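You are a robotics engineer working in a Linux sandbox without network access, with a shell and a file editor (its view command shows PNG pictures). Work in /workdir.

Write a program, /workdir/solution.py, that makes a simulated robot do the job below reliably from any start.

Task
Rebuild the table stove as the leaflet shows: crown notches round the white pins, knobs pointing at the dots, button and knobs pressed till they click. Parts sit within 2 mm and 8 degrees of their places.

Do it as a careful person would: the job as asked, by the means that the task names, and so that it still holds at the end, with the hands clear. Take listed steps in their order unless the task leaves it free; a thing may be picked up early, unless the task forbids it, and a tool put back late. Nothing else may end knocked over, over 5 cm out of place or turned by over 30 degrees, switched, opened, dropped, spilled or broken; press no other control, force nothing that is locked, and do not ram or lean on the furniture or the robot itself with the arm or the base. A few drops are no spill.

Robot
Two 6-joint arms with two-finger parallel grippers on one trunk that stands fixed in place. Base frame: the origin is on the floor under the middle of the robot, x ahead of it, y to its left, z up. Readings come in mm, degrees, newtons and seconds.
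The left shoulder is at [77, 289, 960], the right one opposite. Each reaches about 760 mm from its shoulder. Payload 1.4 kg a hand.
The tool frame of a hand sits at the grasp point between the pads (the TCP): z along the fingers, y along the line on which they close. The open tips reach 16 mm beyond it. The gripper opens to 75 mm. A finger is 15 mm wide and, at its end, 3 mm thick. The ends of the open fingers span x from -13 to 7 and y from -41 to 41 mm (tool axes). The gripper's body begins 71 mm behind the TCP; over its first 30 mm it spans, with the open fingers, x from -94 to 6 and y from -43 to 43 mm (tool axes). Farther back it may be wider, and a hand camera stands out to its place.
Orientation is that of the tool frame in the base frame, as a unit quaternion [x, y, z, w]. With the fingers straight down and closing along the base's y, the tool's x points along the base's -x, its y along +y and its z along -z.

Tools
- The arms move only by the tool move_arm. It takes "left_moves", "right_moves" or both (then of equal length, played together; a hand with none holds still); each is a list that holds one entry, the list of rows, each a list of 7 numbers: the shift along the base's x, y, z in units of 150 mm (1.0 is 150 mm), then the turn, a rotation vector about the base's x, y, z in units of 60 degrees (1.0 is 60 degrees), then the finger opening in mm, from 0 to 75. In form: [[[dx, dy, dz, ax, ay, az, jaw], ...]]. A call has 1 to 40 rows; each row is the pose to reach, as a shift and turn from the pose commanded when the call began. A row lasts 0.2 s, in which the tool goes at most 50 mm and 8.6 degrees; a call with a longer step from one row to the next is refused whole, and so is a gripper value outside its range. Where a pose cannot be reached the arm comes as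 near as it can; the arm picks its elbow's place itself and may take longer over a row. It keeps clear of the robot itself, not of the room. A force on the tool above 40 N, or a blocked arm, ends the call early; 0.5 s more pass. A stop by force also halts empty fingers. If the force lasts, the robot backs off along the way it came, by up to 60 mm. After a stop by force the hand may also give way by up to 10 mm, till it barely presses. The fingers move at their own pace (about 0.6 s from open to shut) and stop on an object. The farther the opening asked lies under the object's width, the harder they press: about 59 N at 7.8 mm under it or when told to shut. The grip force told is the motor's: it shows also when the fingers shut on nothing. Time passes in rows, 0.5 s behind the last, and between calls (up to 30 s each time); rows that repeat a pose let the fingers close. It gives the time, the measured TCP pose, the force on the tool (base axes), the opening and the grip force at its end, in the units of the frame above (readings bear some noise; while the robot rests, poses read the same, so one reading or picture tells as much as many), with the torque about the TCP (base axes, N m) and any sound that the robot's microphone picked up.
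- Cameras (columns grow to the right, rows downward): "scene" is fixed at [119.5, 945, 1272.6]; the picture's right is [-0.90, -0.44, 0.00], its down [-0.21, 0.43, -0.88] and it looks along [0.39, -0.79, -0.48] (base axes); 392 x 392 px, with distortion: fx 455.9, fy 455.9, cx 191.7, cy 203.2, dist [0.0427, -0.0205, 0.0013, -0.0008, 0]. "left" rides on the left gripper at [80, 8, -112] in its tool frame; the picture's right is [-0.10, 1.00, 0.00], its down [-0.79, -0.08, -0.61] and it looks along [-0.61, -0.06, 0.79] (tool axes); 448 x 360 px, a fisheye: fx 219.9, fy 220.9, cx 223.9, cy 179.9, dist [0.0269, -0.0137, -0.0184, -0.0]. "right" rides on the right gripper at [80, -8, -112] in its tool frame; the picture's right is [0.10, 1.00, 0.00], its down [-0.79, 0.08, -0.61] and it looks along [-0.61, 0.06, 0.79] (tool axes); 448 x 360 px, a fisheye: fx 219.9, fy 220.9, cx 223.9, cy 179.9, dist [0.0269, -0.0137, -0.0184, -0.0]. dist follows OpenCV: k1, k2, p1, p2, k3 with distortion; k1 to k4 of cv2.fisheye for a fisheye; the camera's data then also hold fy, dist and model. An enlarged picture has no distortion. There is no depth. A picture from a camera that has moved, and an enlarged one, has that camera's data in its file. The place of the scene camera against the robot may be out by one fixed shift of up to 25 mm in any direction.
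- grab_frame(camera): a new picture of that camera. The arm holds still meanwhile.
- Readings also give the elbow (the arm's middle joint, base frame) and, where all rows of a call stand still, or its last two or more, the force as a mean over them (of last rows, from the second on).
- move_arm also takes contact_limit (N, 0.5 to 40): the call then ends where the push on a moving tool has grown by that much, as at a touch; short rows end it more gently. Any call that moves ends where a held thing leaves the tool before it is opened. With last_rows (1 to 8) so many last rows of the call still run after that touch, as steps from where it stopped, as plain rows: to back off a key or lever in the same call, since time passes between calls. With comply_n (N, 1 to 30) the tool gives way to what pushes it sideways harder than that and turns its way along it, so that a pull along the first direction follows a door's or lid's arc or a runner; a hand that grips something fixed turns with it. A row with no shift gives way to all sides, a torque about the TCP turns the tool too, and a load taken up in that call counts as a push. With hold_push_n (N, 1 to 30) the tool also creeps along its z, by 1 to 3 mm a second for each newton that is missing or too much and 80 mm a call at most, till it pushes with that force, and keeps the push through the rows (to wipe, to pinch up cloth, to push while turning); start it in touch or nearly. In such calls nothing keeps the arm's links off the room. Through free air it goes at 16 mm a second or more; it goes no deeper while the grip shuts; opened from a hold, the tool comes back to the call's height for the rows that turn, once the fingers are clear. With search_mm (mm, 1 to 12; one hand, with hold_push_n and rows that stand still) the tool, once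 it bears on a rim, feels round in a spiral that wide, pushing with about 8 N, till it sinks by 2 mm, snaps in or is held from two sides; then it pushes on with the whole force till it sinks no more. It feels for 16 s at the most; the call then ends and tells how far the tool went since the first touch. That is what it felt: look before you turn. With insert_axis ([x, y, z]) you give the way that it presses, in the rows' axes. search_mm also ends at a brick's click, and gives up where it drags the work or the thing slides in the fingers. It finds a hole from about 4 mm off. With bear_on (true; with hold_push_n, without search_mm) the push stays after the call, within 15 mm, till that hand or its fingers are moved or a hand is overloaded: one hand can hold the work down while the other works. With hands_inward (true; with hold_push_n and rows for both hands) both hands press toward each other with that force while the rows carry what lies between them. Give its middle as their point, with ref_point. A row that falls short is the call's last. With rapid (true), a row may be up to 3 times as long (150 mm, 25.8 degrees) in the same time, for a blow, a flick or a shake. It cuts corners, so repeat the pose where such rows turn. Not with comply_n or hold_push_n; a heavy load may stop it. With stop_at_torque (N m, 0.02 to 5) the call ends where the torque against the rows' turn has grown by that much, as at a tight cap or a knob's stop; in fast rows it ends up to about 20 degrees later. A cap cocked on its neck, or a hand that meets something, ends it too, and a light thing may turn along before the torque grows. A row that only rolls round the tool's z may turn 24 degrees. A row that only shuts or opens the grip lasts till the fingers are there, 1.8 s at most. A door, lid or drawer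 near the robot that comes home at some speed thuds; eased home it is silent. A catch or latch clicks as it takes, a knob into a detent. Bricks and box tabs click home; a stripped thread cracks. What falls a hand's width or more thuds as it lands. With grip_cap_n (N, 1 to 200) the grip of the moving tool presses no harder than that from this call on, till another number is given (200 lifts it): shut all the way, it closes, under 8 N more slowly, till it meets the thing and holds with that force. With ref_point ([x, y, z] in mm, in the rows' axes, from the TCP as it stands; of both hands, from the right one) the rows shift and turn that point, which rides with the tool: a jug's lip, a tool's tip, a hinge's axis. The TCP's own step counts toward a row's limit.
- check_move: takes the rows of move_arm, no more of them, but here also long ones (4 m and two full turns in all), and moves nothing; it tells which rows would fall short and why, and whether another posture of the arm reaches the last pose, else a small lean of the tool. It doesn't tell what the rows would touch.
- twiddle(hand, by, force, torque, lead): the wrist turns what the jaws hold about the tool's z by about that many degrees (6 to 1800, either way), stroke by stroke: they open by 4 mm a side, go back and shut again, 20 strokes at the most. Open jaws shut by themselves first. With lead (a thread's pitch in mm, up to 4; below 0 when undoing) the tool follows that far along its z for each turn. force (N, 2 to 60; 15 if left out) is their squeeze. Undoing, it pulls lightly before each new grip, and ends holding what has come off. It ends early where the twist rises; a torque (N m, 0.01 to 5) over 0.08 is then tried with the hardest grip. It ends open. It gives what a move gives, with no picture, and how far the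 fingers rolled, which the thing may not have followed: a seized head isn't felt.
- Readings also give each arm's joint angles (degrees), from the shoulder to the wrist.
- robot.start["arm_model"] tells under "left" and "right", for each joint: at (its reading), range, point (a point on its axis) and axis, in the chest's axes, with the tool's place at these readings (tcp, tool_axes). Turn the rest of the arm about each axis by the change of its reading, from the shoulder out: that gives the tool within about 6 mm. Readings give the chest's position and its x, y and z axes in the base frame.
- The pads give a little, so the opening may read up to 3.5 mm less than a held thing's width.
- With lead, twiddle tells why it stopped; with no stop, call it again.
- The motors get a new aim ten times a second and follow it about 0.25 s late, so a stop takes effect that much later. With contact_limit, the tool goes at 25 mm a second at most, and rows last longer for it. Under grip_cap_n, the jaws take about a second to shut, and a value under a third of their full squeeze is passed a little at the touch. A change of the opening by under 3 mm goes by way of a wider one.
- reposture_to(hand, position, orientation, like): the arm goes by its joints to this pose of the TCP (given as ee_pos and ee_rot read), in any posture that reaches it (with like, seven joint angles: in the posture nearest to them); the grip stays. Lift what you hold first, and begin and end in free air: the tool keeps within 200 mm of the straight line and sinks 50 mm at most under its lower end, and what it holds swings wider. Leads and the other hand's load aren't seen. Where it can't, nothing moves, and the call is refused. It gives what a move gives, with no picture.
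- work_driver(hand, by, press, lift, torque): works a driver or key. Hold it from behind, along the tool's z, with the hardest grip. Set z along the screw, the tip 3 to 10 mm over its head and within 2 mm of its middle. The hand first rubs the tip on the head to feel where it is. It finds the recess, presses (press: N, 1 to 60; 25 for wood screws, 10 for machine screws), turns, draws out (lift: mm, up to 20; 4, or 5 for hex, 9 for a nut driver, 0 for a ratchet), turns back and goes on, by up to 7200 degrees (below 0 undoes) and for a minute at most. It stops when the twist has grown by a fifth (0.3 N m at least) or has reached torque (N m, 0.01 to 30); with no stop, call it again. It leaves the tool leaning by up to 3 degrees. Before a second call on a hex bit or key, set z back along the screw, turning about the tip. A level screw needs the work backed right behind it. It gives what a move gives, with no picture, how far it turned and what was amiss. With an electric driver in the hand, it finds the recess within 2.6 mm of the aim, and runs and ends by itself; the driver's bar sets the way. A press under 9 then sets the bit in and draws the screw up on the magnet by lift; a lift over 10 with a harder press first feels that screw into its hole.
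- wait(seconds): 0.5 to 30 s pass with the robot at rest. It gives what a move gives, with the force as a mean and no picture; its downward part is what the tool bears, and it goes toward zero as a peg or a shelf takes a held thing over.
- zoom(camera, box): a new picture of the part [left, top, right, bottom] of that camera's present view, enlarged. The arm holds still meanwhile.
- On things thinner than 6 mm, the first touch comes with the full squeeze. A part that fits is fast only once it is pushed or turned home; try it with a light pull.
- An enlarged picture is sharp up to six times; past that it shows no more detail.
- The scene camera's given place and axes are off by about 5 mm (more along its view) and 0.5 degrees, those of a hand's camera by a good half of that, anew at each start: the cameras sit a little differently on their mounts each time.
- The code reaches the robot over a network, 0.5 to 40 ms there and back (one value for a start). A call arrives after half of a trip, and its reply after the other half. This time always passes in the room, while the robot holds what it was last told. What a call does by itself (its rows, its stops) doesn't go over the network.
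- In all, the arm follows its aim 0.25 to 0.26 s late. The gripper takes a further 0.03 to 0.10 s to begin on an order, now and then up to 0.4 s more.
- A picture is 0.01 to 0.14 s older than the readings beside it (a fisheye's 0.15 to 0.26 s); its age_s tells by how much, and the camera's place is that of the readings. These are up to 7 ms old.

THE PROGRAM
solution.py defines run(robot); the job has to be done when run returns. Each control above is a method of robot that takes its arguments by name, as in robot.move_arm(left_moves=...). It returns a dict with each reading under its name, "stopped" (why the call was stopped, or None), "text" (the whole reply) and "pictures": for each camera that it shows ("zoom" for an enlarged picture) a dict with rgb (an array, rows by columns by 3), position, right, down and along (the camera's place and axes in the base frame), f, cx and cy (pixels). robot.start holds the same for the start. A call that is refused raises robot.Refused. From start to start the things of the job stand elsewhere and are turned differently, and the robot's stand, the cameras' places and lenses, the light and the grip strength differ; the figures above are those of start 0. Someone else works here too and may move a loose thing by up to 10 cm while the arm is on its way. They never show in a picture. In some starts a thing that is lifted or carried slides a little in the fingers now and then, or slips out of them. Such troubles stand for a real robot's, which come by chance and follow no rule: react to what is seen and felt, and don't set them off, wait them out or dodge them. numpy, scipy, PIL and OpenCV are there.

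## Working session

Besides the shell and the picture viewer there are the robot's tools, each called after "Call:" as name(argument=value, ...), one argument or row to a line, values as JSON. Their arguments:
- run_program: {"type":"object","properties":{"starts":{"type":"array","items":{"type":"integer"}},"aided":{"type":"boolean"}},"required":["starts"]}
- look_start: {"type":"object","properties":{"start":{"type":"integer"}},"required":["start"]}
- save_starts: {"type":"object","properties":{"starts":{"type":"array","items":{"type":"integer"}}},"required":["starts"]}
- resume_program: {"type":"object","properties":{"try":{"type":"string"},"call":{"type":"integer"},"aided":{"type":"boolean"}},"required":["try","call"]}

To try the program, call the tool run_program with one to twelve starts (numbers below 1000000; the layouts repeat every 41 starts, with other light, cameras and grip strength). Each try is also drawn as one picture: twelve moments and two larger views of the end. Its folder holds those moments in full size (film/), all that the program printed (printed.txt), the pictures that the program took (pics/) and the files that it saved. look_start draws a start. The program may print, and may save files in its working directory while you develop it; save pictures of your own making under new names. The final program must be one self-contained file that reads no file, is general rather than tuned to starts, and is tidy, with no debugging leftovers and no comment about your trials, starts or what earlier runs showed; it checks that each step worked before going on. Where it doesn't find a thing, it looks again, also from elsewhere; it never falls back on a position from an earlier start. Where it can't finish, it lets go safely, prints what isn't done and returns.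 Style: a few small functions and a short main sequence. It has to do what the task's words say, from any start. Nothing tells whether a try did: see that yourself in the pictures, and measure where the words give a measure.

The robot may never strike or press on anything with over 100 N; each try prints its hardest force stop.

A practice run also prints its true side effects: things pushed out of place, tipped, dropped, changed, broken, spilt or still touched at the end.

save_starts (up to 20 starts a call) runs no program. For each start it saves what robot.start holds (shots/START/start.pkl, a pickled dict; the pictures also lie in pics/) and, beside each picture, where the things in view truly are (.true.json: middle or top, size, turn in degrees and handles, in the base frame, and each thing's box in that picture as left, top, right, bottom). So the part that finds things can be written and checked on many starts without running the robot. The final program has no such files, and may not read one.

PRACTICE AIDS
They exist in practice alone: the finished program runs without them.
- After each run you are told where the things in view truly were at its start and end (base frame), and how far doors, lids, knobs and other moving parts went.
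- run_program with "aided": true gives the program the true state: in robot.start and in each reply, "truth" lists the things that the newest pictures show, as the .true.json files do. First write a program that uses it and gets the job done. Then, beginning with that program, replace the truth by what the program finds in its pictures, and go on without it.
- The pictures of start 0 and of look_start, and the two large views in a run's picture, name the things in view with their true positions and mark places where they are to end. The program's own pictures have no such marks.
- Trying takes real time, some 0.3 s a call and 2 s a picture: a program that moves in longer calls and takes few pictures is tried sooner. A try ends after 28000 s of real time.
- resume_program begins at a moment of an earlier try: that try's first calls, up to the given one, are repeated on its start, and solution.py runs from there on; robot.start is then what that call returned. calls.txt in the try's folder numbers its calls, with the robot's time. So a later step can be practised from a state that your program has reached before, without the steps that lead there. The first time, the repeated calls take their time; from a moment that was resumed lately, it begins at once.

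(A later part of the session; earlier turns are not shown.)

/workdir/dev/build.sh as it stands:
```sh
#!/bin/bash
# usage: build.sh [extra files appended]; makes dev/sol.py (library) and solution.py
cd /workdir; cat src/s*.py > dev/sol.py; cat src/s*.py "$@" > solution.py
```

```bash
cd /workdir && cat src/s9b_act.py
```

```text
# ---------------------------------------------------------------- measuring from close by

def outline(kind, pose, margin):
    """Points round a part, for aiming the camera."""
    return apply(pose, np.vstack([circle(0, 0, z, kind.shape.radius + margin) for z in (-margin / 2, kind.shape.height + margin / 2)]))


def track(view, kind, pose, play, axis=None):
    """Fits a part that should lie within play of a pose, and level unless its axis is given."""
    def merit(fit):
        return fit.score - (0 if axis is None else 0.015 * lean(inv(pose) @ fit.pose))

    leeway = (4, 4, kind.spin_leeway, 3, 3, 3)
    fit = closest(refine(view, kind.shape, pose, (4, 3, 2, 2), leeway), close_in(view, kind.shape, pose, leeway))
    if fit.score < 0.72:
        tilts = from_twist(np.array([(a, b, 0, 0, 0, 0) for a in (0, -9, 9) for b in (0, -9, 9)], float))
        fit = max(fit, best_fit(view, kind, pose @ tilts, play), key=merit)
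    if fit.score < 0.5:
        fit = max(fit, *(close_in(view, kind.shape, shift(*step) @ pose, leeway) for step in circle(0, 0, 0, 3.5)[::2]), key=merit)
    fit.pose = matched(fit.pose, pose, kind.turns * (kind.turns > 1))
    fit = steadied(view, kind, fit, axis)
    fit = right_side_up(view, kind, fit) if axis is None else fit
    return headed(view, kind, fit, 0.2) if facing(view, kind, fit.pose) > cos(55) else fit


def measure_loose(bench, arm, part):
    """Measures a part that lies before the hand."""
    view = arm.look(outline(part.kind, part.pose, 14))
    hide_by_stove(bench, view, part.middle)
    for other in bench.parts:
        if not other.seat and norm(other.pose[:3, 3] - view.eye) < norm(part.pose[:3, 3] - view.eye) - 20:
            view.cover(hulls_of(other.kind, other.pose))
    fit = track(view, part.kind, part.pose, 14)
    if belief(view, part.kind, fit) < 0.7:
        raise Mishap(f"the {part.kind.name} is not where it lay")
    part.pose = fit.pose


def holds(arm, kind):
    return arm.jaw == 0 and max(0.5 * kind.shape.height * (kind is not SUPPORT), 1.2) < arm.gap < kind.width + 12


def swung(leg, degrees):
    """A held part's poses in the tool frame, should it swing between the pads by these angles."""
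    pinch = shift(*leg.part.kind.pinch)
    return pinch @ turn("y", degrees) @ inv(pinch) @ leg.held


def measure_held(leg):
    """Measures how a part lies in the fingers."""
    arm, kind = leg.arm, leg.part.kind
    if not holds(arm, kind):
        raise Dropped
    view = arm.look(outline(kind, arm.tool @ leg.held, 6))
    pose = arm.tool @ leg.held
    fit = track(view, kind, pose, 6, pose[:3, 2])
    if fit.score < 0.5:
        likeliest = best_fit(view, kind, arm.tool @ swung(leg, np.arange(-60, 61, 10)), 10).pose
        fit = closest(fit, track(view, kind, likeliest, 3, pose[:3, 2]))
    if fit.score < 0.3:
        raise Mishap(f"the {kind.name} can't be made out in the fingers")
    leg.held = inv(arm.tool) @ fit.pose


def seat_seen(bench, leg, seat, pose):
    """Measures the stove round a seat, the part being at this pose. Returns where the part has to go."""
    view = leg.arm.look(apply(bench.stove @ seat.pose, circle(0, 0, 0, 110)))
    view.cover(hulls_of(seat.kind, pose))
    shape, fits = Assembly(bench.built(), seat.pose[:3, 3], 220), []
    for play in (0, 3, 6, 12) if leg.stove is not None else (3, 0, 6, 12):
        guess = bench.stove if leg.stove is None else leg.stove
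        guess = search(view, shape, guess[None], play)[0] if play else guess
        fits.append(close_in(view, shape, guess, (0.7, 0.7, 1, 4, 4, 3), bench.stove))
        if fits[-1].score > 0.6:
            break
    if closest(*fits).score < 0.3:
        raise Mishap("the stove is not where it stood")
    leg.stove = closest(*fits).pose
    return leg.stove @ inv(bench.stove) @ leg.goal


def misplacement(bench, leg):
    """A fitted part's tilt and turn against its seat, its shift across and along the camera's view, and its fit's doubt.

    The shift along the view is told by the part's size in the picture, so it counts less if that is small.
    """
    kind, view = leg.part.kind, leg.arm.look(outline(leg.part.kind, leg.part.pose, 12))
    fit = track(view, kind, leg.part.pose, 8)
    goal = seat_seen(bench, leg, leg.part.seat, fit.pose)
    turned = to_twist(inv(goal) @ matched(fit.pose, goal, kind.turns))
    off, ray = apply(fit.pose, kind.shape.middle) - apply(goal, kind.shape.middle), view.eye - goal[:3, 3]
    along = abs(off @ unit(ray)) * min(1, 12 * kind.shape.radius / norm(ray))
    return np.array([norm(turned[:2]), abs(turned[2]), norm(np.cross(off, unit(ray))), along, 1 - fit.score])


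def sits_right(bench, leg):
    return all(misplacement(bench, leg) < (6, 5.5, 2.4, 4.5, 0.7))


# ---------------------------------------------------------------- looking the stove over

def find_stove_again(bench):
    """Looks for the stove from above, in case it was pushed."""
    shape, eyes = Assembly(bench.built(), np.zeros(3), 300), []
    for _ in range(2):
        view = close_up(bench, bench.stove[:3, 3], 300, eyes)
        poses = search(view, shape, bench.stove @ turn("z", np.arange(-24, 25, 1.5)), 120)[:3]
        fit = closest(*(close_in(view, shape, pose, (0.7, 0.7, 2, 5, 5, 3)) for pose in [bench.stove, *poses]))
        if fit.score > 0.4:
            if apart(fit.pose, bench.stove)[0] > 5 or apart(fit.pose, bench.stove)[1] > 1.5:
                bench.stove = shift(*fit.pose[:2, 3], STOVE_TOP) @ turn("z", heading(fit.pose))
            break
        eyes.append(view.eye)
    for part in bench.fitted(bench.seats):
        part.pose = bench.stove @ part.seat.pose


def shows_under(arm, ring, cap):
    """Whether the brass of a flame ring shows under its cap."""
    view = arm.look(outline(cap.kind, cap.pose, 12))
    pose = track(view, cap.kind, cap.pose, 8).pose
    view.cover(hulls_of(cap.kind, pose))
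    return colour_share(view, ring.kind, pose @ inv(cap.seat.pose) @ ring.seat.pose) > 0.15


def still_fitted(bench, part):
    """Whether a part is on its seat. If a first look says no, two from other sides must say yes. What is covered is trusted."""
    caps, eyes = [other for other in bench.fitted_over(part.seat) if other.kind in CAPS], []

    def looks_right():
        arm = go_over(bench, part.middle, eyes, aslant=True)
        eyes.append(apply(arm.tool, EYE))
        return shows_under(arm, part, caps[0]) if caps else sits_right(bench, Leg(0, arm=arm, part=part, goal=part.pose))

    covered = bench.in_the_way(part.seat) or (part.kind in CROWNS and bench.fitted_over(part.seat))
    return bool(covered) or looks_right() or (looks_right() and looks_right())


def review(bench):
    """Checks the stove and all that is fitted to it. A part that has come off is fitted anew, and so is all above it."""
    find_stove_again(bench)
    look_for_lost(bench)
    for part in bench.fitted(bench.seats[::-1]):
        if not still_fitted(bench, part):
            print(f"The {part.kind.name} has come off its seat.")
            for other in bench.fitted_over(part.seat):
                other.seat = None
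            bench.forget(part)
            look_for_lost(bench)
    bench.doubted = False


# ---------------------------------------------------------------- picking up and setting down

def backed_off(tool, distance):
    """The tool's pose drawn back, as steeply as the plane between its fingers allows."""
    return shift(*distance * unit(np.array([0, 0, 1]) - tool[2, 1] * tool[:3, 1])) @ tool


def lower(arm, target):
    """Slides gently to the target, till it is there or something holds the hand up. Returns by how much it fell short."""
    for _ in range(4):
        before = arm.tool[2, 3] - target[2, 3]
        touched = arm.slide(target, 4, contact_limit=16)["stopped"]
        short = arm.tool[2, 3] - target[2, 3]
        if apart(arm.tool, target)[0] < 0.9 or short > max(1.5, before - 0.5) or (short > 4.5 and not touched):
            break
    return short


def let_go(leg, distance):
    """Opens the fingers and draws the hand back."""
    arm, part = leg.arm, leg.part
    if leg.held is not None:
        part.pose, leg.held = arm.tool @ leg.held, None
    arm.set_jaw(max(opening(part.kind), arm.gap + 8 * (arm.jaw == 0)), 2)
    arm.slide(backed_off(arm.tool, distance))


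def hidden_by_base(part, tool):
    """How far the tool has to go ahead till the robot's base no longer hides a part from its camera."""
    front, side, top = ROBOT_BASE[0].max(0)
    eye, edge = apply(tool, EYE), part.middle - [min(part.kind.shape.radius, 30) + 6, 0, 0]
    share = (eye[2] - top) / (eye[2] - edge[2])
    x, y, _ = eye + share * (edge - eye)
    return np.clip((front - x) / (1 - share), 0, 70) if 0 < share < 1 and abs(y) < side + 20 else 0


def approach(bench, leg):
    """Brings the open fingers just over a part, measuring it on the way. False if it lies otherwise than planned."""
    arm, part, planned = leg.arm, leg.part, leg.part.pose

    def over(distance):
        return backed_off(part.pose @ leg.grip, distance)

    bench.use(arm)
    arm.jaw, ahead = opening(part.kind), hidden_by_base(part, over(hover(part.kind)))
    if not arm.travel(shift(ahead, 0, ahead) @ over(hover(part.kind)), bench.terrain()):
        raise Mishap(f"the hand didn't get to the {part.kind.name}")
    measure_loose(bench, arm, part)
    distance, turned = apart(part.pose, planned)
    if distance > 9 or turned > 7:
        return False
    if ahead:
        arm.settle(over(hover(part.kind)))
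    if lower(arm, over(24)) > 4:
        raise Mishap(f"the hand didn't get down to the {part.kind.name}")
    if part.kind is not SUPPORT and not hidden_by_base(part, arm.tool):
        measure_loose(bench, arm, part)
    lower(arm, over(21))
    return apart(part.pose, planned)[1] < 15


def pick(leg):
    """Grips and lifts the part under the fingers."""
    arm, part, kind = leg.arm, leg.part, leg.part.kind
    to_spare = np.clip(0.75 * (kind.shape.height - apply(leg.grip, kind.pinch)[2]), 1.8, 5)
    if lower(arm, part.pose @ leg.grip) < to_spare:
        arm.set_jaw(0)
    if not holds(arm, kind):
        raise Mishap(f"the fingers missed the {kind.name}")
    leg.held = inv(arm.tool) @ part.pose
    arm.slide(raised(arm.tool, hover(kind)))
    if not holds(arm, kind):
        raise Dropped


def carry(bench, leg, height):
    """Takes a held part to some height over its goal, and measures it there."""
    load = apply(swung(leg, [-12, 0, 12]), leg.part.kind.shape.points[::7])
    arrived = leg.arm.travel(raised(leg.goal, height) @ inv(leg.held), bench.terrain(without=leg.part), load)
    measure_held(leg)
    if not arrived:
        raise Mishap(f"the hand didn't get there with the {leg.part.kind.name}")


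def set_down(leg):
    """Lowers a held part till it bears on the ground at its goal."""
    leg.arm.settle(raised(leg.goal, 8) @ inv(leg.held))
    leg.arm.slide(raised(leg.goal, -4) @ inv(leg.held), 3)


def put_back(bench, leg, origin):
    """Takes a part that is still held to where it came from."""
    leg.goal = origin
    leg.arm.slide(raised(leg.arm.tool, 30))
    with suppress(*MISHAPS):
        carry(bench, leg, 45)
    if holds(leg.arm, leg.part.kind):
        set_down(leg)


# ---------------------------------------------------------------- fitting parts to the stove

def aim(bench, leg, seat):
    """Brings a held part right over its seat; it is set level before it comes near. Returns the tool's pose for the seated part."""
    arm = leg.arm
    for _ in range(6):
        target = seat_seen(bench, leg, seat, arm.tool @ leg.held) @ inv(leg.held)
        aside, (distance, turned) = norm((arm.tool - target)[:2, 3]), apart(arm.tool, raised(target, seat.depth + 4))
        if arm.leeway(target) < -1:
            raise Mishap(f"the {seat.kind.name} has turned too far in the fingers")
        arm.settle(raised(target, seat.depth + (4 if turned < 5 else hover(seat.kind) - 30)), 8, 0.5)
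        if aside < 1.2 and distance < 4 and turned < 2:
            break
        measure_held(leg)
    if turned >= 5:
        raise Mishap(f"the {seat.kind.name} keeps turning in the fingers")
    return target


def insert(arm, target, seat):
    """Lowers a part by 9 mm from the rim of its seat; where it catches, tries all round. Returns at which try it went in."""
    above = arm.aim
    for count, (x, y, _) in enumerate(np.vstack([np.zeros(3), circle(0, 0, 0, 1.7)[::3], circle(0, 0, 0, 3.2)[1::2]]), 1):
        if x or y:
            arm.settle(shift(x, y, seat.depth + 3) @ target, 4, 0.6)
        arm.slide(shift(x, y, seat.depth - 9) @ target, 2.5)
        *aside, high = (arm.tool - shift(x, y, 0) @ target)[:3, 3]
        if high + max(norm(aside) - 2, 0) / 2 < max(seat.depth - 3.3, 1.8):
            return count
        arm.play(np.array([above] * 2))
    return None


def press(arm, target, seat):
    """Pushes an inserted part home, a knob or the button till it snaps in, and eases off. Whether that worked."""
    flush, snaps = raised(arm.aim, 9 - seat.depth), seat.kind in (KNOB, BUTTON)

    def home():
        return "snap" in arm.sounds or "click" in arm.sounds if snaps else arm.tool[2, 3] - target[2, 3] < 2.2

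    for beyond in (6, 11, 18, 26) if snaps else (4, 9):
        if not home():
            arm.play(raised(flush, np.linspace((arm.aim - flush)[2, 3], -beyond, 5)[[1, 2, 3, 4, 4]]))
    done = home()
    arm.play(raised(flush, np.full(2, -2)))
    return done


def fit_part(bench, leg, seat):
    """Sets a held part into its seat and checks it there."""
    arm, part = leg.arm, leg.part
    for _ in range(2):
        target, arm.sounds = aim(bench, leg, seat), ""
        tries = insert(arm, target, seat)
        bench.doubted |= part.kind in CAPS and tries != 1
        if tries and press(arm, target, seat):
            break
        arm.slide(raised(target, seat.depth + 25))
        measure_held(leg)
    else:
        raise Mishap(f"the {part.kind.name} doesn't go in")
    let_go(leg, hover(part.kind))
    part.seat = seat
    bench.doubted |= not sits_right(bench, leg) or not bench.empty_seats()


def move(bench, leg, seat):
    """Carries out a leg. After a mishap the hand is empty, and the part has to be looked for anew."""
    part, tried = leg.part, [leg.part.pose @ leg.grip]
    try:
        if not approach(bench, leg):
            return
        origin = part.pose
        pick(leg)
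        tried.append(leg.goal @ leg.grip)
        carry(bench, leg, hover(part.kind) + (seat.depth - 30 if leg.way == "seat" else -10))
        if leg.way == "seat":
            return fit_part(bench, leg, seat)
        set_down(leg)
        let_go(leg, hover(part.kind))
        if leg.way == "turn":
            bench.forget(part)
    except MISHAPS as mishap:
        bench.mishaps.append(tried[0 if isinstance(mishap, Dropped) else -1])
        bench.doubted |= len(tried) > 1 or part.middle[2] > STOVE_TOP
        with suppress(*MISHAPS):
            if holds(leg.arm, part.kind):
                put_back(bench, leg, origin)
        bench.forget(part)
        let_go(leg, 25)
        raise


def advance(bench, seat):
    """Carries out the next leg toward filling a seat; what lies in the way goes first. False if no part is found for it."""
    look_for_lost(bench)
    look_all_over(bench, seat.kind)
    parts = bench.in_the_way(seat)
    if parts:
        leg = plan(bench, parts[0], seat if len(parts) == 1 and parts[0].kind is seat.kind else None)
    elif bench.loose(seat.kind):
        leg = cheapest(plan(bench, part, seat) for part in bench.loose(seat.kind))
    else:
        return False
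    if leg.cost >= NEVER:
        bench.forget(leg.part)
        raise Mishap(f"no grip was found for the {leg.part.kind.name}")
    move(bench, leg, seat)
    return True


def rebuild(bench):
    """Fills the seats in their order, by as many legs and new tries as it takes, and looks the result over."""
    tries = Counter()
    while (bench.empty_seats() or bench.doubted) and max(tries.values(), default=0) < 24:
        seat = next(iter(bench.empty_seats()), None)
        tries[seat] += 1
        try:
            if bench.doubted:
                review(bench)
            elif not advance(bench, seat):
                break
        except MISHAPS as mishap:
            print("Trying again:", mishap)


def run(robot):
    arms = [Arm(robot, "left"), Arm(robot, "right")]
    try:
        bench = Bench(arms, *study_stove(arms))
        survey(bench)
        rebuild(bench)
        bench.use(None)
        undone = [seat.kind.name for seat in bench.empty_seats()] + (["the last check"] if bench.doubted else [])
        print("Not done: " + ", ".join(undone) if undone else "The stove is rebuilt.")
    except MISHAPS as mishap:
        print("The stove is not rebuilt:", mishap)
```

```bash
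cd /workdir && dev/build.sh dev/dbg0.py && python dev/lint.py dev/sol.py | grep -v "unused local"
```

```text
unused globals ['run', 'stove_shape']
stored only set()
max line 141 lines 1852
```

Call:
run_program(
  starts=[46,128,5,150,68,83,169,103,140,99,135,112],
)

```text
start 46: the program ran to its end; ended at 950 s after 592 calls; force stops 0; side effects: none; picture: runs/029_start46/film.png
truly, at the start (base frame, mm): table stove middle [384.0, 242.0, 784.0], turned -90.0 degrees; large burner crown middle [481.0, -1.0, 761.0], turned -82.0 degrees; large flame ring middle [420.0, -100.0, 753.0], turned -1.0 degrees; large stove cap middle [212.0, 145.0, 746.0], turned -91.0 degrees; stove pan support middle [435.0, 601.0, 771.0], turned -180.0 degrees; small burner crown middle [493.0, -197.0, 761.0], turned -144.0 degrees; small flame ring middle [379.0, 16.0, 753.0], turned -22.0 degrees; small stove cap middle [205.0, -109.0, 747.0], turned -13.0 degrees; stove pan support middle [245.0, 548.0, 775.0], turned -96.0 degrees; stove knob middle [300.0, -31.0, 758.0], turned 59.0 degrees; stove knob middle [261.0, -92.0, 758.0], turned 168.0 degrees; spark button middle [335.0, -252.0, 748.0], turned 15.0 degrees; burner board middle [361.0, -92.0, 747.0], turned -92.0 degrees; support board middle [347.0, 546.0, 744.0], turned -97.0 degrees; stove leaflet middle [656.0, 220.0, 873.0], turned -87.0 degrees
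truly, at the end (base frame, mm): table stove middle [384.0, 242.0, 784.0], turned -90.0 degrees; large burner crown middle [402.0, 329.0, 817.0], turned -90.0 degrees; large flame ring middle [402.0, 330.0, 830.0], turned -97.0 degrees; large stove cap middle [401.0, 330.0, 836.0], turned -86.0 degrees; stove pan support middle [402.0, 330.0, 829.0], turned -180.0 degrees; small burner crown middle [402.0, 154.0, 817.0], turned -90.0 degrees; small flame ring middle [403.0, 154.0, 830.0], turned -7.0 degrees; small stove cap middle [403.0, 153.0, 836.0], turned -150.0 degrees; stove pan support middle [403.0, 153.0, 829.0], turned -180.0 degrees; stove knob middle [287.0, 154.0, 813.0], turned -90.0 degrees; stove knob middle [287.0, 330.0, 813.0], turned -90.0 degrees; spark button middle [287.0, 242.0, 811.0], turned 92.0 degrees; support board middle [347.0, 546.0, 744.0], turned -97.0 degrees; burner board middle [361.0, -92.0, 747.0], turned -92.0 degrees
592 The stove is rebuilt.
592 END calls 592 pics 193 real 1903 cpu 181

start 128: the program ran to its end; ended at 1048 s after 650 calls; force stops 0; side effects: none; picture: runs/029_start128/film.png
truly, at the start (base frame, mm): table stove middle [384.0, 242.0, 784.0], turned -90.0 degrees; large burner crown middle [481.0, -1.0, 761.0], turned -82.0 degrees; large flame ring middle [420.0, -100.0, 753.0], turned -1.0 degrees; large stove cap middle [212.0, 145.0, 746.0], turned -91.0 degrees; stove pan support middle [435.0, 601.0, 771.0], turned -180.0 degrees; small burner crown middle [493.0, -197.0, 761.0], turned -144.0 degrees; small flame ring middle [379.0, 16.0, 753.0], turned -22.0 degrees; small stove cap middle [205.0, -109.0, 747.0], turned -13.0 degrees; stove pan support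 middle [245.0, 548.0, 775.0], turned -96.0 degrees; stove knob middle [300.0, -31.0, 758.0], turned 59.0 degrees; stove knob middle [261.0, -92.0, 758.0], turned 168.0 degrees; spark button middle [335.0, -252.0, 748.0], turned 15.0 degrees; stove leaflet middle [656.0, 220.0, 873.0], turned -87.0 degrees; support board middle [347.0, 546.0, 744.0], turned -97.0 degrees; burner board middle [361.0, -92.0, 747.0], turned -92.0 degrees
truly, at the end (base frame, mm): table stove middle [384.0, 242.0, 784.0], turned -90.0 degrees; large burner crown middle [402.0, 330.0, 817.0], turned -90.0 degrees; large flame ring middle [402.0, 329.0, 830.0], turned -96.0 degrees; large stove cap middle [402.0, 329.0, 836.0], turned -94.0 degrees; stove pan support middle [402.0, 330.0, 829.0], turned -180.0 degrees; small burner crown middle [402.0, 154.0, 817.0], turned -89.0 degrees; small flame ring middle [402.0, 155.0, 830.0], turned -6.0 degrees; small stove cap middle [403.0, 155.0, 836.0], turned -138.0 degrees; stove pan support middle [402.0, 155.0, 829.0], turned -180.0 degrees; stove knob middle [287.0, 154.0, 813.0], turned -91.0 degrees; stove knob middle [287.0, 330.0, 813.0], turned -89.0 degrees; spark button middle [287.0, 242.0, 811.0], turned 123.0 degrees; support board middle [347.0, 546.0, 744.0], turned -97.0 degrees; burner board middle [361.0, -92.0, 747.0], turned -92.0 degrees
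325 Trying again: the fingers missed the large cap
338 Trying again: the fingers missed the large cap
650 The stove is rebuilt.
650 END calls 650 pics 199 real 2037 cpu 194

start 5: the program ran to its end; ended at 1028 s after 607 calls; force stops 0; side effects: none; picture: runs/029_start5/film.png
truly, at the start (base frame, mm): table stove middle [384.0, 242.0, 784.0], turned -90.0 degrees; large burner crown middle [481.0, -1.0, 761.0], turned -82.0 degrees; large flame ring middle [420.0, -100.0, 753.0], turned -1.0 degrees; large stove cap middle [212.0, 145.0, 746.0], turned -91.0 degrees; stove pan support middle [435.0, 601.0, 771.0], turned -180.0 degrees; small burner crown middle [493.0, -197.0, 761.0], turned -144.0 degrees; small flame ring middle [379.0, 16.0, 753.0], turned -22.0 degrees; small stove cap middle [205.0, -109.0, 747.0], turned -13.0 degrees; stove pan support middle [245.0, 548.0, 775.0], turned -96.0 degrees; stove knob middle [300.0, -31.0, 758.0], turned 59.0 degrees; stove knob middle [261.0, -92.0, 758.0], turned 168.0 degrees; spark button middle [335.0, -252.0, 748.0], turned 15.0 degrees; burner board middle [361.0, -92.0, 747.0], turned -92.0 degrees; support board middle [347.0, 546.0, 744.0], turned -97.0 degrees; stove leaflet middle [656.0, 220.0, 873.0], turned -87.0 degrees
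truly, at the end (base frame, mm): table stove middle [384.0, 242.0, 784.0], turned -90.0 degrees; large burner crown middle [401.0, 329.0, 817.0], turned -90.0 degrees; large flame ring middle [401.0, 330.0, 830.0], turned -98.0 degrees; large stove cap middle [402.0, 330.0, 836.0], turned -85.0 degrees; stove pan support middle [402.0, 331.0, 829.0], turned -180.0 degrees; small burner crown middle [402.0, 154.0, 817.0], turned -90.0 degrees; small flame ring middle [402.0, 154.0, 830.0], turned 83.0 degrees; small stove cap middle [402.0, 154.0, 836.0], turned -137.0 degrees; stove pan support middle [402.0, 154.0, 829.0], turned -180.0 degrees; stove knob middle [287.0, 154.0, 813.0], turned -90.0 degrees; stove knob middle [287.0, 330.0, 813.0], turned -89.0 degrees; spark button middle [287.0, 242.0, 811.0], turned 152.0 degrees; support board middle [347.0, 546.0, 744.0], turned -97.0 degrees; burner board middle [361.0, -91.0, 747.0], turned -92.0 degrees
326 Trying again: the fingers missed the large cap
340 Trying again: the fingers missed the large cap
354 Trying again: the fingers missed the large cap
607 The stove is rebuilt.
607 END calls 607 pics 183 real 2010 cpu 204

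start 150: the program ran to its end; ended at 1339 s after 764 calls; force stops 0; side effects: none; picture: runs/029_start150/film.png
truly, at the start (base frame, mm): table stove middle [429.0, 181.0, 784.0], turned -88.0 degrees; large burner crown middle [567.0, -80.0, 753.0], turned -99.0 degrees; large flame ring middle [452.0, -85.0, 753.0], turned 64.0 degrees; large stove cap middle [379.0, -147.0, 754.0], turned -106.0 degrees; stove pan support middle [595.0, 546.0, 771.0], turned 84.0 degrees; small burner crown middle [494.0, -327.0, 753.0], turned -102.0 degrees; small flame ring middle [284.0, -263.0, 751.0], turned -37.0 degrees; small stove cap middle [255.0, -156.0, 747.0], turned -63.0 degrees; stove pan support middle [290.0, 512.0, 771.0], turned 99.0 degrees; stove knob middle [390.0, -13.0, 754.0], turned -87.0 degrees; stove knob middle [336.0, -209.0, 758.0], turned 90.0 degrees; spark button middle [338.0, -326.0, 748.0], turned -41.0 degrees; burner board middle [410.0, -145.0, 747.0], turned -90.0 degrees
truly, at the end (base frame, mm): table stove middle [429.0, 181.0, 784.0], turned -88.0 degrees; large burner crown middle [445.0, 270.0, 817.0], turned -88.0 degrees; large flame ring middle [445.0, 271.0, 830.0], turned 119.0 degrees; large stove cap middle [445.0, 271.0, 836.0], turned -91.0 degrees; stove pan support middle [445.0, 270.0, 829.0], turned 2.0 degrees; small burner crown middle [450.0, 94.0, 817.0], turned -88.0 degrees; small flame ring middle [451.0, 93.0, 830.0], turned 107.0 degrees; small stove cap middle [451.0, 93.0, 836.0], turned 95.0 degrees; stove pan support middle [450.0, 95.0, 829.0], turned 92.0 degrees; stove knob middle [330.0, 266.0, 813.0], turned -88.0 degrees; stove knob middle [335.0, 90.0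, 813.0], turned -88.0 degrees; spark button middle [333.0, 179.0, 812.0], turned -43.0 degrees; support board middle [426.0, 500.0, 744.0], turned -85.0 degrees; burner board middle [409.0, -144.0, 747.0], turned -90.0 degrees
764 The stove is rebuilt.
764 END calls 764 pics 242 real 2345 cpu 253

start 68: the program ran to its end; ended at 1155 s after 693 calls; force stops 0; side effects: none; picture: runs/029_start68/film.png
truly, at the start (base frame, mm): table stove middle [429.0, 181.0, 784.0], turned -88.0 degrees; large burner crown middle [567.0, -80.0, 753.0], turned -99.0 degrees; large flame ring middle [452.0, -85.0, 753.0], turned 64.0 degrees; large stove cap middle [379.0, -147.0, 754.0], turned -106.0 degrees; stove pan support middle [595.0, 546.0, 771.0], turned 84.0 degrees; small burner crown middle [494.0, -327.0, 753.0], turned -102.0 degrees; small flame ring middle [284.0, -263.0, 751.0], turned -37.0 degrees; small stove cap middle [255.0, -156.0, 747.0], turned -63.0 degrees; stove pan support middle [290.0, 512.0, 771.0], turned 99.0 degrees; stove knob middle [390.0, -13.0, 754.0], turned -87.0 degrees; stove knob middle [336.0, -209.0, 758.0], turned 90.0 degrees; spark button middle [338.0, -326.0, 748.0], turned -41.0 degrees; burner board middle [410.0, -145.0, 747.0], turned -90.0 degrees; stove leaflet middle [705.0, 180.0, 873.0], turned -90.0 degrees; support board middle [426.0, 500.0, 744.0], turned -85.0 degrees
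truly, at the end (base frame, mm): table stove middle [429.0, 181.0, 784.0], turned -88.0 degrees; large burner crown middle [445.0, 270.0, 817.0], turned -88.0 degrees; large flame ring middle [446.0, 270.0, 830.0], turned 119.0 degrees; large stove cap middle [446.0, 270.0, 836.0], turned 88.0 degrees; stove pan support middle [445.0, 269.0, 829.0], turned 2.0 degrees; small burner crown middle [450.0, 94.0, 817.0], turned -89.0 degrees; small flame ring middle [450.0, 93.0, 830.0], turned 77.0 degrees; small stove cap middle [450.0, 93.0, 836.0], turned -10.0 degrees; stove pan support middle [449.0, 94.0, 829.0], turned 92.0 degrees; stove knob middle [330.0, 266.0, 813.0], turned -88.0 degrees; stove knob middle [335.0, 90.0, 813.0], turned -88.0 degrees; spark button middle [332.0, 178.0, 811.0], turned -43.0 degrees; support board middle [426.0, 500.0, 744.0], turned -85.0 degrees; burner board middle [410.0, -145.0, 747.0], turned -90.0 degrees
693 The stove is rebuilt.
693 END calls 693 pics 226 real 2215 cpu 222

start 83: the program ran to its end; ended at 1205 s after 689 calls; force stops 1, the hardest at 47 N; side effects: none; picture: runs/029_start83/film.png
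truly, at the start (base frame, mm): table stove middle [436.0, 181.0, 784.0], turned -89.0 degrees; large burner crown middle [496.0, -59.0, 761.0], turned 26.0 degrees; large flame ring middle [439.0, -185.0, 753.0], turned -70.0 degrees; large stove cap middle [333.0, -170.0, 754.0], turned 45.0 degrees; stove pan support middle [542.0, 553.0, 771.0], turned -137.0 degrees; small burner crown middle [539.0, -289.0, 753.0], turned -58.0 degrees; small flame ring middle [460.0, -283.0, 745.0], turned 173.0 degrees; small stove cap middle [364.0, -314.0, 746.0], turned -167.0 degrees; stove pan support middle [333.0, 571.0, 771.0], turned 108.0 degrees; stove knob middle [341.0, -70.0, 758.0], turned -73.0 degrees; stove knob middle [268.0, -159.0, 758.0], turned 90.0 degrees; spark button middle [387.0, -274.0, 749.0], turned -8.0 degrees; burner board middle [410.0, -145.0, 747.0], turned -90.0 degrees; stove leaflet middle [687.0, 167.0, 873.0], turned -90.0 degrees; support board middle [424.0, 478.0, 744.0], turned -90.0 degrees
truly, at the end (base frame, mm): table stove middle [436.0, 181.0, 784.0], turned -89.0 degrees; large burner crown middle [451.0, 270.0, 817.0], turned -88.0 degrees; large flame ring middle [452.0, 270.0, 830.0], turned 86.0 degrees; large stove cap middle [453.0, 270.0, 836.0], turned 150.0 degrees; stove pan support middle [452.0, 270.0, 829.0], turned -179.0 degrees; small burner crown middle [456.0, 94.0, 817.0], turned -89.0 degrees; small flame ring middle [456.0, 95.0, 830.0], turned 51.0 degrees; small stove cap middle [456.0, 95.0, 836.0], turned -132.0 degrees; stove pan support middle [456.0, 93.0, 829.0], turned 1.0 degrees; stove knob middle [341.0, 91.0, 813.0], turned -89.0 degrees; stove knob middle [337.0, 267.0, 813.0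], turned -89.0 degrees; spark button middle [339.0, 179.0, 811.0], turned -75.0 degrees; support board middle [424.0, 478.0, 744.0], turned -90.0 degrees; burner board middle [403.0, -149.0, 747.0], turned -90.0 degrees
593 Trying again: something is in the hand's way
688 The stove is rebuilt.
688 END calls 688 pics 205 real 2237 cpu 233

start 169: the program ran to its end; ended at 1025 s after 599 calls; force stops 0; side effects: none; picture: runs/029_start169/film.png
truly, at the start (base frame, mm): table stove middle [384.0, 242.0, 784.0], turned -90.0 degrees; large burner crown middle [481.0, -1.0, 761.0], turned -82.0 degrees; large flame ring middle [420.0, -100.0, 753.0], turned -1.0 degrees; large stove cap middle [212.0, 145.0, 746.0], turned -91.0 degrees; stove pan support middle [435.0, 601.0, 771.0], turned -180.0 degrees; small burner crown middle [493.0, -197.0, 761.0], turned -144.0 degrees; small flame ring middle [379.0, 16.0, 753.0], turned -22.0 degrees; small stove cap middle [205.0, -109.0, 747.0], turned -13.0 degrees; stove pan support middle [245.0, 548.0, 775.0], turned -96.0 degrees; stove knob middle [300.0, -31.0, 758.0], turned 59.0 degrees; stove knob middle [261.0, -92.0, 758.0], turned 168.0 degrees; spark button middle [335.0, -252.0, 748.0], turned 15.0 degrees; burner board middle [361.0, -92.0, 747.0], turned -92.0 degrees; support board middle [347.0, 546.0, 744.0], turned -97.0 degrees; stove leaflet middle [656.0, 220.0, 873.0], turned -87.0 degrees
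truly, at the end (base frame, mm): table stove middle [384.0, 242.0, 784.0], turned -90.0 degrees; large burner crown middle [402.0, 330.0, 817.0], turned -90.0 degrees; large flame ring middle [402.0, 330.0, 830.0], turned -96.0 degrees; large stove cap middle [402.0, 330.0, 836.0], turned -94.0 degrees; stove pan support middle [402.0, 331.0, 829.0], turned -180.0 degrees; small burner crown middle [401.0, 154.0, 817.0], turned -90.0 degrees; small flame ring middle [401.0, 154.0, 830.0], turned -7.0 degrees; small stove cap middle [401.0, 155.0, 836.0], turned -138.0 degrees; stove pan support middle [402.0, 155.0, 829.0], turned -180.0 degrees; stove knob middle [287.0, 154.0, 813.0], turned -91.0 degrees; stove knob middle [287.0, 330.0, 813.0], turned -90.0 degrees; spark button middle [287.0, 242.0, 811.0], turned -57.0 degrees; support board middle [347.0, 546.0, 744.0], turned -97.0 degrees; burner board middle [361.0, -92.0, 747.0], turned -92.0 degrees
200 Trying again: the large crown is not where it lay
599 The stove is rebuilt.
599 END calls 599 pics 176 real 1970 cpu 182

start 103: the program ran to its end; ended at 1099 s after 665 calls; force stops 0; side effects: none; picture: runs/029_start103/film.png
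truly, at the start (base frame, mm): table stove middle [488.0, 78.0, 784.0], turned -87.0 degrees; large burner crown middle [574.0, -167.0, 761.0], turned -7.0 degrees; large flame ring middle [592.0, -259.0, 753.0], turned 86.0 degrees; large stove cap middle [411.0, -173.0, 754.0], turned 111.0 degrees; stove pan support middle [558.0, 423.0, 775.0], turned -81.0 degrees; small burner crown middle [540.0, -414.0, 753.0], turned -62.0 degrees; small flame ring middle [698.0, -361.0, 745.0], turned -38.0 degrees; small stove cap middle [285.0, -156.0, 746.0], turned 0.0 degrees; stove pan support middle [329.0, 450.0, 771.0], turned -34.0 degrees; stove knob middle [298.0, -226.0, 750.0], turned -156.0 degrees; stove knob middle [294.0, -323.0, 750.0], turned 51.0 degrees; spark button middle [411.0, -383.0, 748.0], turned -53.0 degrees; burner board middle [460.0, -245.0, 747.0], turned -90.0 degrees
truly, at the end (base frame, mm): table stove middle [488.0, 78.0, 784.0], turned -87.0 degrees; large burner crown middle [502.0, 167.0, 817.0], turned -88.0 degrees; large flame ring middle [502.0, 167.0, 830.0], turned -59.0 degrees; large stove cap middle [503.0, 168.0, 836.0], turned 88.0 degrees; stove pan support middle [502.0, 166.0, 829.0], turned -177.0 degrees; small burner crown middle [509.0, -9.0, 817.0], turned -87.0 degrees; small flame ring middle [509.0, -8.0, 830.0], turned -92.0 degrees; small stove cap middle [509.0, -8.0, 836.0], turned -74.0 degrees; stove pan support middle [510.0, -9.0, 829.0], turned -177.0 degrees; stove knob middle [395.0, -15.0, 813.0], turned -87.0 degrees; stove knob middle [387.0, 161.0, 813.0], turned -89.0 degrees; spark button middle [391.0, 73.0, 811.0], turned -157.0 degrees; support board middle [448.0, 381.0, 744.0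], turned -90.0 degrees; burner board middle [460.0, -245.0, 747.0], turned -90.0 degrees
665 The stove is rebuilt.
665 END calls 665 pics 203 real 2100 cpu 193

start 140: the program ran to its end; ended at 1277 s after 787 calls; force stops 0; side effects: none; picture: runs/029_start140/film.png
truly, at the start (base frame, mm): table stove middle [485.0, 130.0, 784.0], turned -90.0 degrees; large burner crown middle [559.0, -144.0, 761.0], turned 98.0 degrees; large flame ring middle [305.0, -29.0, 745.0], turned -137.0 degrees; large stove cap middle [307.0, -232.0, 751.0], turned 92.0 degrees; stove pan support middle [594.0, 510.0, 771.0], turned 47.0 degrees; small burner crown middle [584.0, -273.0, 761.0], turned -106.0 degrees; small flame ring middle [545.0, -381.0, 745.0], turned -87.0 degrees; small stove cap middle [476.0, -233.0, 754.0], turned 171.0 degrees; stove pan support middle [368.0, 512.0, 771.0], turned -13.0 degrees; stove knob middle [397.0, -121.0, 758.0], turned -56.0 degrees; stove knob middle [279.0, -163.0, 750.0], turned -20.0 degrees; spark button middle [379.0, -300.0, 756.0], turned -60.0 degrees; burner board middle [460.0, -195.0, 747.0], turned -90.0 degrees
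truly, at the end (base frame, mm): table stove middle [485.0, 130.0, 784.0], turned -90.0 degrees; large burner crown middle [502.0, 218.0, 817.0], turned -90.0 degrees; large flame ring middle [503.0, 219.0, 830.0], turned -132.0 degrees; large stove cap middle [503.0, 219.0, 836.0], turned -117.0 degrees; stove pan support middle [503.0, 41.0, 829.0], turned 0.0 degrees; small burner crown middle [503.0, 43.0, 817.0], turned -89.0 degrees; small flame ring middle [503.0, 42.0, 830.0], turned -37.0 degrees; small stove cap middle [503.0, 43.0, 836.0], turned -109.0 degrees; stove pan support middle [503.0, 218.0, 829.0], turned -180.0 degrees; stove knob middle [388.0, 42.0, 813.0], turned -91.0 degrees; stove knob middle [388.0, 218.0, 813.0], turned -90.0 degrees; spark button middle [388.0, 130.0, 811.0], turned -164.0 degrees; support board middle [451.0, 432.0, 744.0], turned -92.0 degrees; burner board middle [460.0, -195.0, 747.0], turned -90.0 degrees
145 Trying again: the part slipped out of the fingers
516 Trying again: the part slipped out of the fingers
569 Trying again: the part slipped out of the fingers
787 The stove is rebuilt.
787 END calls 787 pics 223 real 2244 cpu 219

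start 99: the program ran to its end; ended at 1484 s after 952 calls; force stops 0; side effects: none; picture: runs/029_start99/film.png
truly, at the start (base frame, mm): table stove middle [485.0, 130.0, 784.0], turned -90.0 degrees; large burner crown middle [559.0, -144.0, 761.0], turned 98.0 degrees; large flame ring middle [305.0, -29.0, 745.0], turned -137.0 degrees; large stove cap middle [307.0, -232.0, 751.0], turned 92.0 degrees; stove pan support middle [594.0, 510.0, 771.0], turned 47.0 degrees; small burner crown middle [584.0, -273.0, 761.0], turned -106.0 degrees; small flame ring middle [544.0, -381.0, 745.0], turned -87.0 degrees; small stove cap middle [476.0, -233.0, 754.0], turned 171.0 degrees; stove pan support middle [369.0, 512.0, 771.0], turned -13.0 degrees; stove knob middle [397.0, -121.0, 758.0], turned -56.0 degrees; stove knob middle [279.0, -163.0, 750.0], turned -20.0 degrees; spark button middle [379.0, -300.0, 756.0], turned -60.0 degrees; burner board middle [460.0, -195.0, 747.0], turned -90.0 degrees
truly, at the end (base frame, mm): table stove middle [485.0, 130.0, 784.0], turned -90.0 degrees; large burner crown middle [503.0, 218.0, 817.0], turned -90.0 degrees; large flame ring middle [503.0, 219.0, 830.0], turned -132.0 degrees; large stove cap middle [503.0, 219.0, 836.0], turned -96.0 degrees; stove pan support middle [503.0, 42.0, 829.0], turned 0.0 degrees; small burner crown middle [503.0, 42.0, 817.0], turned -88.0 degrees; small flame ring middle [504.0, 42.0, 830.0], turned -35.0 degrees; small stove cap middle [504.0, 42.0, 836.0], turned -124.0 degrees; stove pan support middle [503.0, 218.0, 829.0], turned -90.0 degrees; stove knob middle [388.0, 42.0, 813.0], turned -90.0 degrees; stove knob middle [388.0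, 218.0, 813.0], turned -90.0 degrees; spark button middle [388.0, 130.0, 811.0], turned -73.0 degrees; support board middle [451.0, 432.0, 744.0], turned -92.0 degrees; burner board middle [464.0, -194.0, 747.0], turned -90.0 degrees
184 Trying again: the small crown is not where it lay
820 Trying again: the button doesn't go in
952 The stove is rebuilt.
952 END calls 952 pics 262 real 2689 cpu 256

start 135: the program ran to its end; ended at 1161 s after 715 calls; force stops 0; side effects: none; picture: runs/029_start135/film.png
truly, at the start (base frame, mm): table stove middle [431.0, 132.0, 784.0], turned -93.0 degrees; large burner crown middle [510.0, -123.0, 761.0], turned 60.0 degrees; large flame ring middle [615.0, -190.0, 745.0], turned 66.0 degrees; large stove cap middle [250.0, -191.0, 747.0], turned 13.0 degrees; stove pan support middle [603.0, 468.0, 771.0], turned 150.0 degrees; small burner crown middle [494.0, -348.0, 753.0], turned 164.0 degrees; small flame ring middle [628.0, -355.0, 745.0], turned 117.0 degrees; small stove cap middle [249.0, -5.0, 746.0], turned -79.0 degrees; stove pan support middle [395.0, 494.0, 775.0], turned 107.0 degrees; stove knob middle [275.0, -88.0, 758.0], turned -74.0 degrees; stove knob middle [337.0, -218.0, 758.0], turned -58.0 degrees; spark button middle [279.0, -291.0, 756.0], turned -155.0 degrees; burner board middle [410.0, -195.0, 747.0], turned -90.0 degrees; stove leaflet middle [693.0, 88.0, 873.0], turned -93.0 degrees
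truly, at the end (base frame, mm): table stove middle [431.0, 132.0, 784.0], turned -93.0 degrees; large burner crown middle [454.0, 219.0, 817.0], turned -93.0 degrees; large flame ring middle [454.0, 219.0, 830.0], turned -20.0 degrees; large stove cap middle [455.0, 219.0, 836.0], turned -24.0 degrees; stove pan support middle [445.0, 43.0, 829.0], turned 87.0 degrees; small burner crown middle [445.0, 44.0, 817.0], turned -93.0 degrees; small flame ring middle [446.0, 43.0, 830.0], turned 32.0 degrees; small stove cap middle [446.0, 44.0, 836.0], turned -24.0 degrees; stove pan support middle [453.0, 219.0, 829.0], turned 87.0 degrees; stove knob middle [339.0, 225.0, 813.0], turned -93.0 degrees; stove knob middle [331.0, 49.0, 812.0], turned -94.0 degrees; spark button middle [335.0, 137.0, 811.0], turned 80.0 degrees; support board middle [430.0, 446.0, 744.0], turned -89.0 degrees; burner board middle [410.0, -195.0, 747.0], turned -90.0 degrees
715 The stove is rebuilt.
715 END calls 715 pics 220 real 2209 cpu 229

start 112: the program ran to its end; ended at 1310 s after 743 calls; force stops 0; side effects: none; picture: runs/029_start112/film.png
truly, at the start (base frame, mm): table stove middle [509.0, 238.0, 784.0], turned 86.0 degrees; large burner crown middle [541.0, -25.0, 761.0], turned -30.0 degrees; large flame ring middle [552.0, -106.0, 753.0], turned -117.0 degrees; large stove cap middle [354.0, -183.0, 750.0], turned 119.0 degrees; stove pan support middle [658.0, 576.0, 771.0], turned 169.0 degrees; small burner crown middle [562.0, -183.0, 761.0], turned -53.0 degrees; small flame ring middle [326.0, -69.0, 745.0], turned -18.0 degrees; small stove cap middle [708.0, -80.0, 746.0], turned -132.0 degrees; stove pan support middle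 [469.0, 618.0, 771.0], turned 9.0 degrees; stove knob middle [464.0, 12.0, 758.0], turned -132.0 degrees; stove knob middle [462.0, -107.0, 758.0], turned -26.0 degrees; spark button middle [465.0, -164.0, 756.0], turned 173.0 degrees; burner board middle [510.0, -95.0, 747.0], turned -90.0 degrees
truly, at the end (base frame, mm): table stove middle [509.0, 238.0, 784.0], turned 86.0 degrees; large burner crown middle [486.0, 150.0, 817.0], turned 86.0 degrees; large flame ring middle [485.0, 151.0, 830.0], turned 78.0 degrees; large stove cap middle [485.0, 151.0, 836.0], turned 156.0 degrees; stove pan support middle [485.0, 151.0, 829.0], turned -4.0 degrees; small burner crown middle [497.0, 326.0, 817.0], turned 86.0 degrees; small flame ring middle [496.0, 326.0, 830.0], turned 67.0 degrees; small stove cap middle [497.0, 326.0, 836.0], turned -69.0 degrees; stove pan support middle [496.0, 327.0, 829.0], turned -3.0 degrees; stove knob middle [600.0, 144.0, 813.0], turned 86.0 degrees; stove knob middle [611.0, 319.0, 813.0], turned 87.0 degrees; spark button middle [605.0, 232.0, 811.0], turned -173.0 degrees; support board middle [496.0, 545.0, 744.0], turned -87.0 degrees
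210 Trying again: the small flame ring is not where it lay
418 Trying again: the fingers missed the large cap
743 The stove is rebuilt.
743 END calls 743 pics 210 real 2303 cpu 252
```

```bash
cd /workdir; awk '$1>=575 && $1<=612' runs/029_start83/all.txt | cut -c1-260; echo ------; awk '$1>=770 && $1<=850' runs/029_start99/all.txt | cut -c1-220
```

```text
 575 1024   move l {} [24.55  7.87] z 819.9 F [-12.7 -10.7  29.4] 
 576 1025   press False calls 5 [4.7 4.2 2.3] F [ 1.5  1.1 -0.8]
 578 1027   v175 measure_held 0.15 [-0.  -0.   0.  -3.2 -2.4 -2.9]
 578 1027   v175 measure_held 0.63 [-0.  -0.  -0.4 -0.  -0.   0. ]
 579 1027   v176 stove 0.56 [ 0.   0.8 -0.2 -3.3  2.  -0.9]
 583 1034   v177 measure_held 0.69 [ 0.   0.   0.1  0.   0.  -0. ]
 584 1034   v178 stove 0.59 [ 0.7  0.9  0.2 -7.1  9.3  0.1]
 585 1037   move l {} [32.49  4.5 ] z 856.3 F [-4.6 -2.2  3.6] stops so far: 1, the hardest at 47 N | stopped in row 3 (left hand): the force on the tool passed its limit at 47 N (the readings are from after the stop); the commanded pose is now the measured on
 590 1049   v179 measure_held 0.74 [ 0.1  0.1  0.1  0.   0.1 -0.2]
 591 1051   move l {} [46.46  9.86] z 818.9 F [ 1.5  8.9 30.2] stops so far: 1, the hardest at 47 N
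 591 1051   move raised a move was refused: row 1 steps farther than a row can; nothing moved z 818.9 gap 27.0 stops so far: 1, the hardest at 47 N
 592 1052   move l {} [48.88 10.25] z 820.9 F [ 3.4  3.4 29.7] stops so far: 1, the hardest at 47 N
 593 1054   move l {} [27.01  6.21] z 823.6 F [ 3.2 -2.7 12.4] stops so far: 1, the hardest at 47 N
 593 1054 Trying again: something is in the hand's way
 593 1054 REVIEW
 599 1070 v181 [ 274. -162.  748.] knob 0.75 [ 273. -159.  748.] tilt 0;
 601 1075   v182 misplacement 0.61 [-0.1  0.5 -0.  -0.7  1.6 -1.5]
 602 1075   v183 stove 0.58 [ 0.2  0.2  0.2 -0.8  0.8 -0.6]
 602 1075   seated? button [0.08 0.   0.17 0.09 0.56]
 604 1079   v184 misplacement 0.78 [ 0.2  0.2  0.  -1.5  0.4 -0.5]
 605 1079   v185 stove 0.50 [ 0.7  0.2  0.1 -1.   0.7 -1.5]
 605 1079   seated? knob [0.08 0.02 0.24 0.16 0.32]
 607 1084   v186 misplacement 0.59 [ 0.1  0.3  0.2 -1.   1.5 -0. ]
 608 1084   v187 stove 0.56 [ 0.1  0.2  0.1 -1.2  1.2  0.7]
 608 1084   seated? pan support [0.02 0.02 0.09 0.18 0.58]
 610 1087   v188 misplacement 0.60 [ 0.   0.5 -0.1 -1.1 -1.4 -1.8]
 611 1087   v189 stove 0.50 [ 0.3  0.   0.2 -0.7 -1.1 -2. ]
 611 1087   seated? pan support [0.09 0.05 0.05 0.09 0.57]
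------
 809 1268   insert None calls 72 [ 1.3 -2.3 13.4] F [ 2.   4.1 -0.2]
 811 1270   v222 measure_held 0.67 [ 0.1 -0.1 -0.   0.   0.  -0. ]
 815 1282   v223 measure_held 0.76 [ 0.7  0.1 -0.  -0.1  0.1 -0.3]
 820 1289 Trying again: the button doesn't go in
 820 1289 REVIEW
 824 1299 v225 [ 374. -296.  748.] button 0.74 [ 379. -297.  748.] tilt 1; button 0.62 [ 378. -297.  765.] tilt 179;
 826 1304   v226 misplacement 0.74 [ 0.3  0.2  0.2 -0.1 -0.1  1.1]
 827 1304   v227 stove 0.53 [ 0.1  0.6  0.  -0.1  0.1  1.7]
 827 1304   seated? knob [0.07 0.03 0.26 0.04 0.37]
 829 1310   v228 misplacement 0.54 [ 0.2  0.2  0.1 -0.1 -0.7 -1.8]
 830 1310   v229 stove 0.52 [ 0.1  0.3  0.1 -0.3 -1.1 -0.7]
 830 1310   seated? pan support [0.02 0.01 0.19 0.24 0.65]
 832 1314   v230 misplacement 0.55 [ 0.3  0.2  0.2 -1.3  1.9  0.5]
 833 1314   v231 stove 0.53 [ 0.1  0.1  0.2 -0.7  2.1  1.2]
 833 1314   seated? pan support [0.04 0.   0.38 0.03 0.65]
 835 1319   v232 misplacement 0.73 [ 0.4  0.7  0.   1.7 -0.5 -2.1]
 836 1319   v233 stove 0.52 [-0.  -0.   0.3 -0.1 -0.3 -1.1]
 836 1319   seated? small cap [0.13 0.   0.28 0.46 0.39]
 838 1324   v234 misplacement 0.76 [0.2 0.2 0.  1.8 1.2 0.4]
 839 1324   v235 stove 0.50 [ 0.1  0.1 -0.   1.3  0.2  0.9]
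 839 1324   seated? large cap [0.03 0.   0.23 0.24 0.34]
 841 1329   v236 shows_under 0.74 [-0.1 -0.1 -0.   1.6 -0.1 -2. ]
 841 1329   brass 0.93 px 2001 facing 0.72
 843 1331   v237 shows_under 0.76 [ 0.3  0.2  0.   2.4  1.2 -0. ]
 843 1331   brass 0.72 px 1864 facing 0.73
 843 1331   reviewed [ 0.  0.  0. -0.  0.  0.]
 843 1331 LEG seat button right cost 3.5 tilt 25 off 0 [ 379. -297.  748.] -> [389. 132. 803.]
 845 1336   v239 measure_loose 0.58 [ 1.6  0.4 -0.  -0.6  2.4 -3.1]
 848 1341   v240 measure_loose 0.68 [-1.7 -0.1  0.  -0.4  0.1 -0.1]
```

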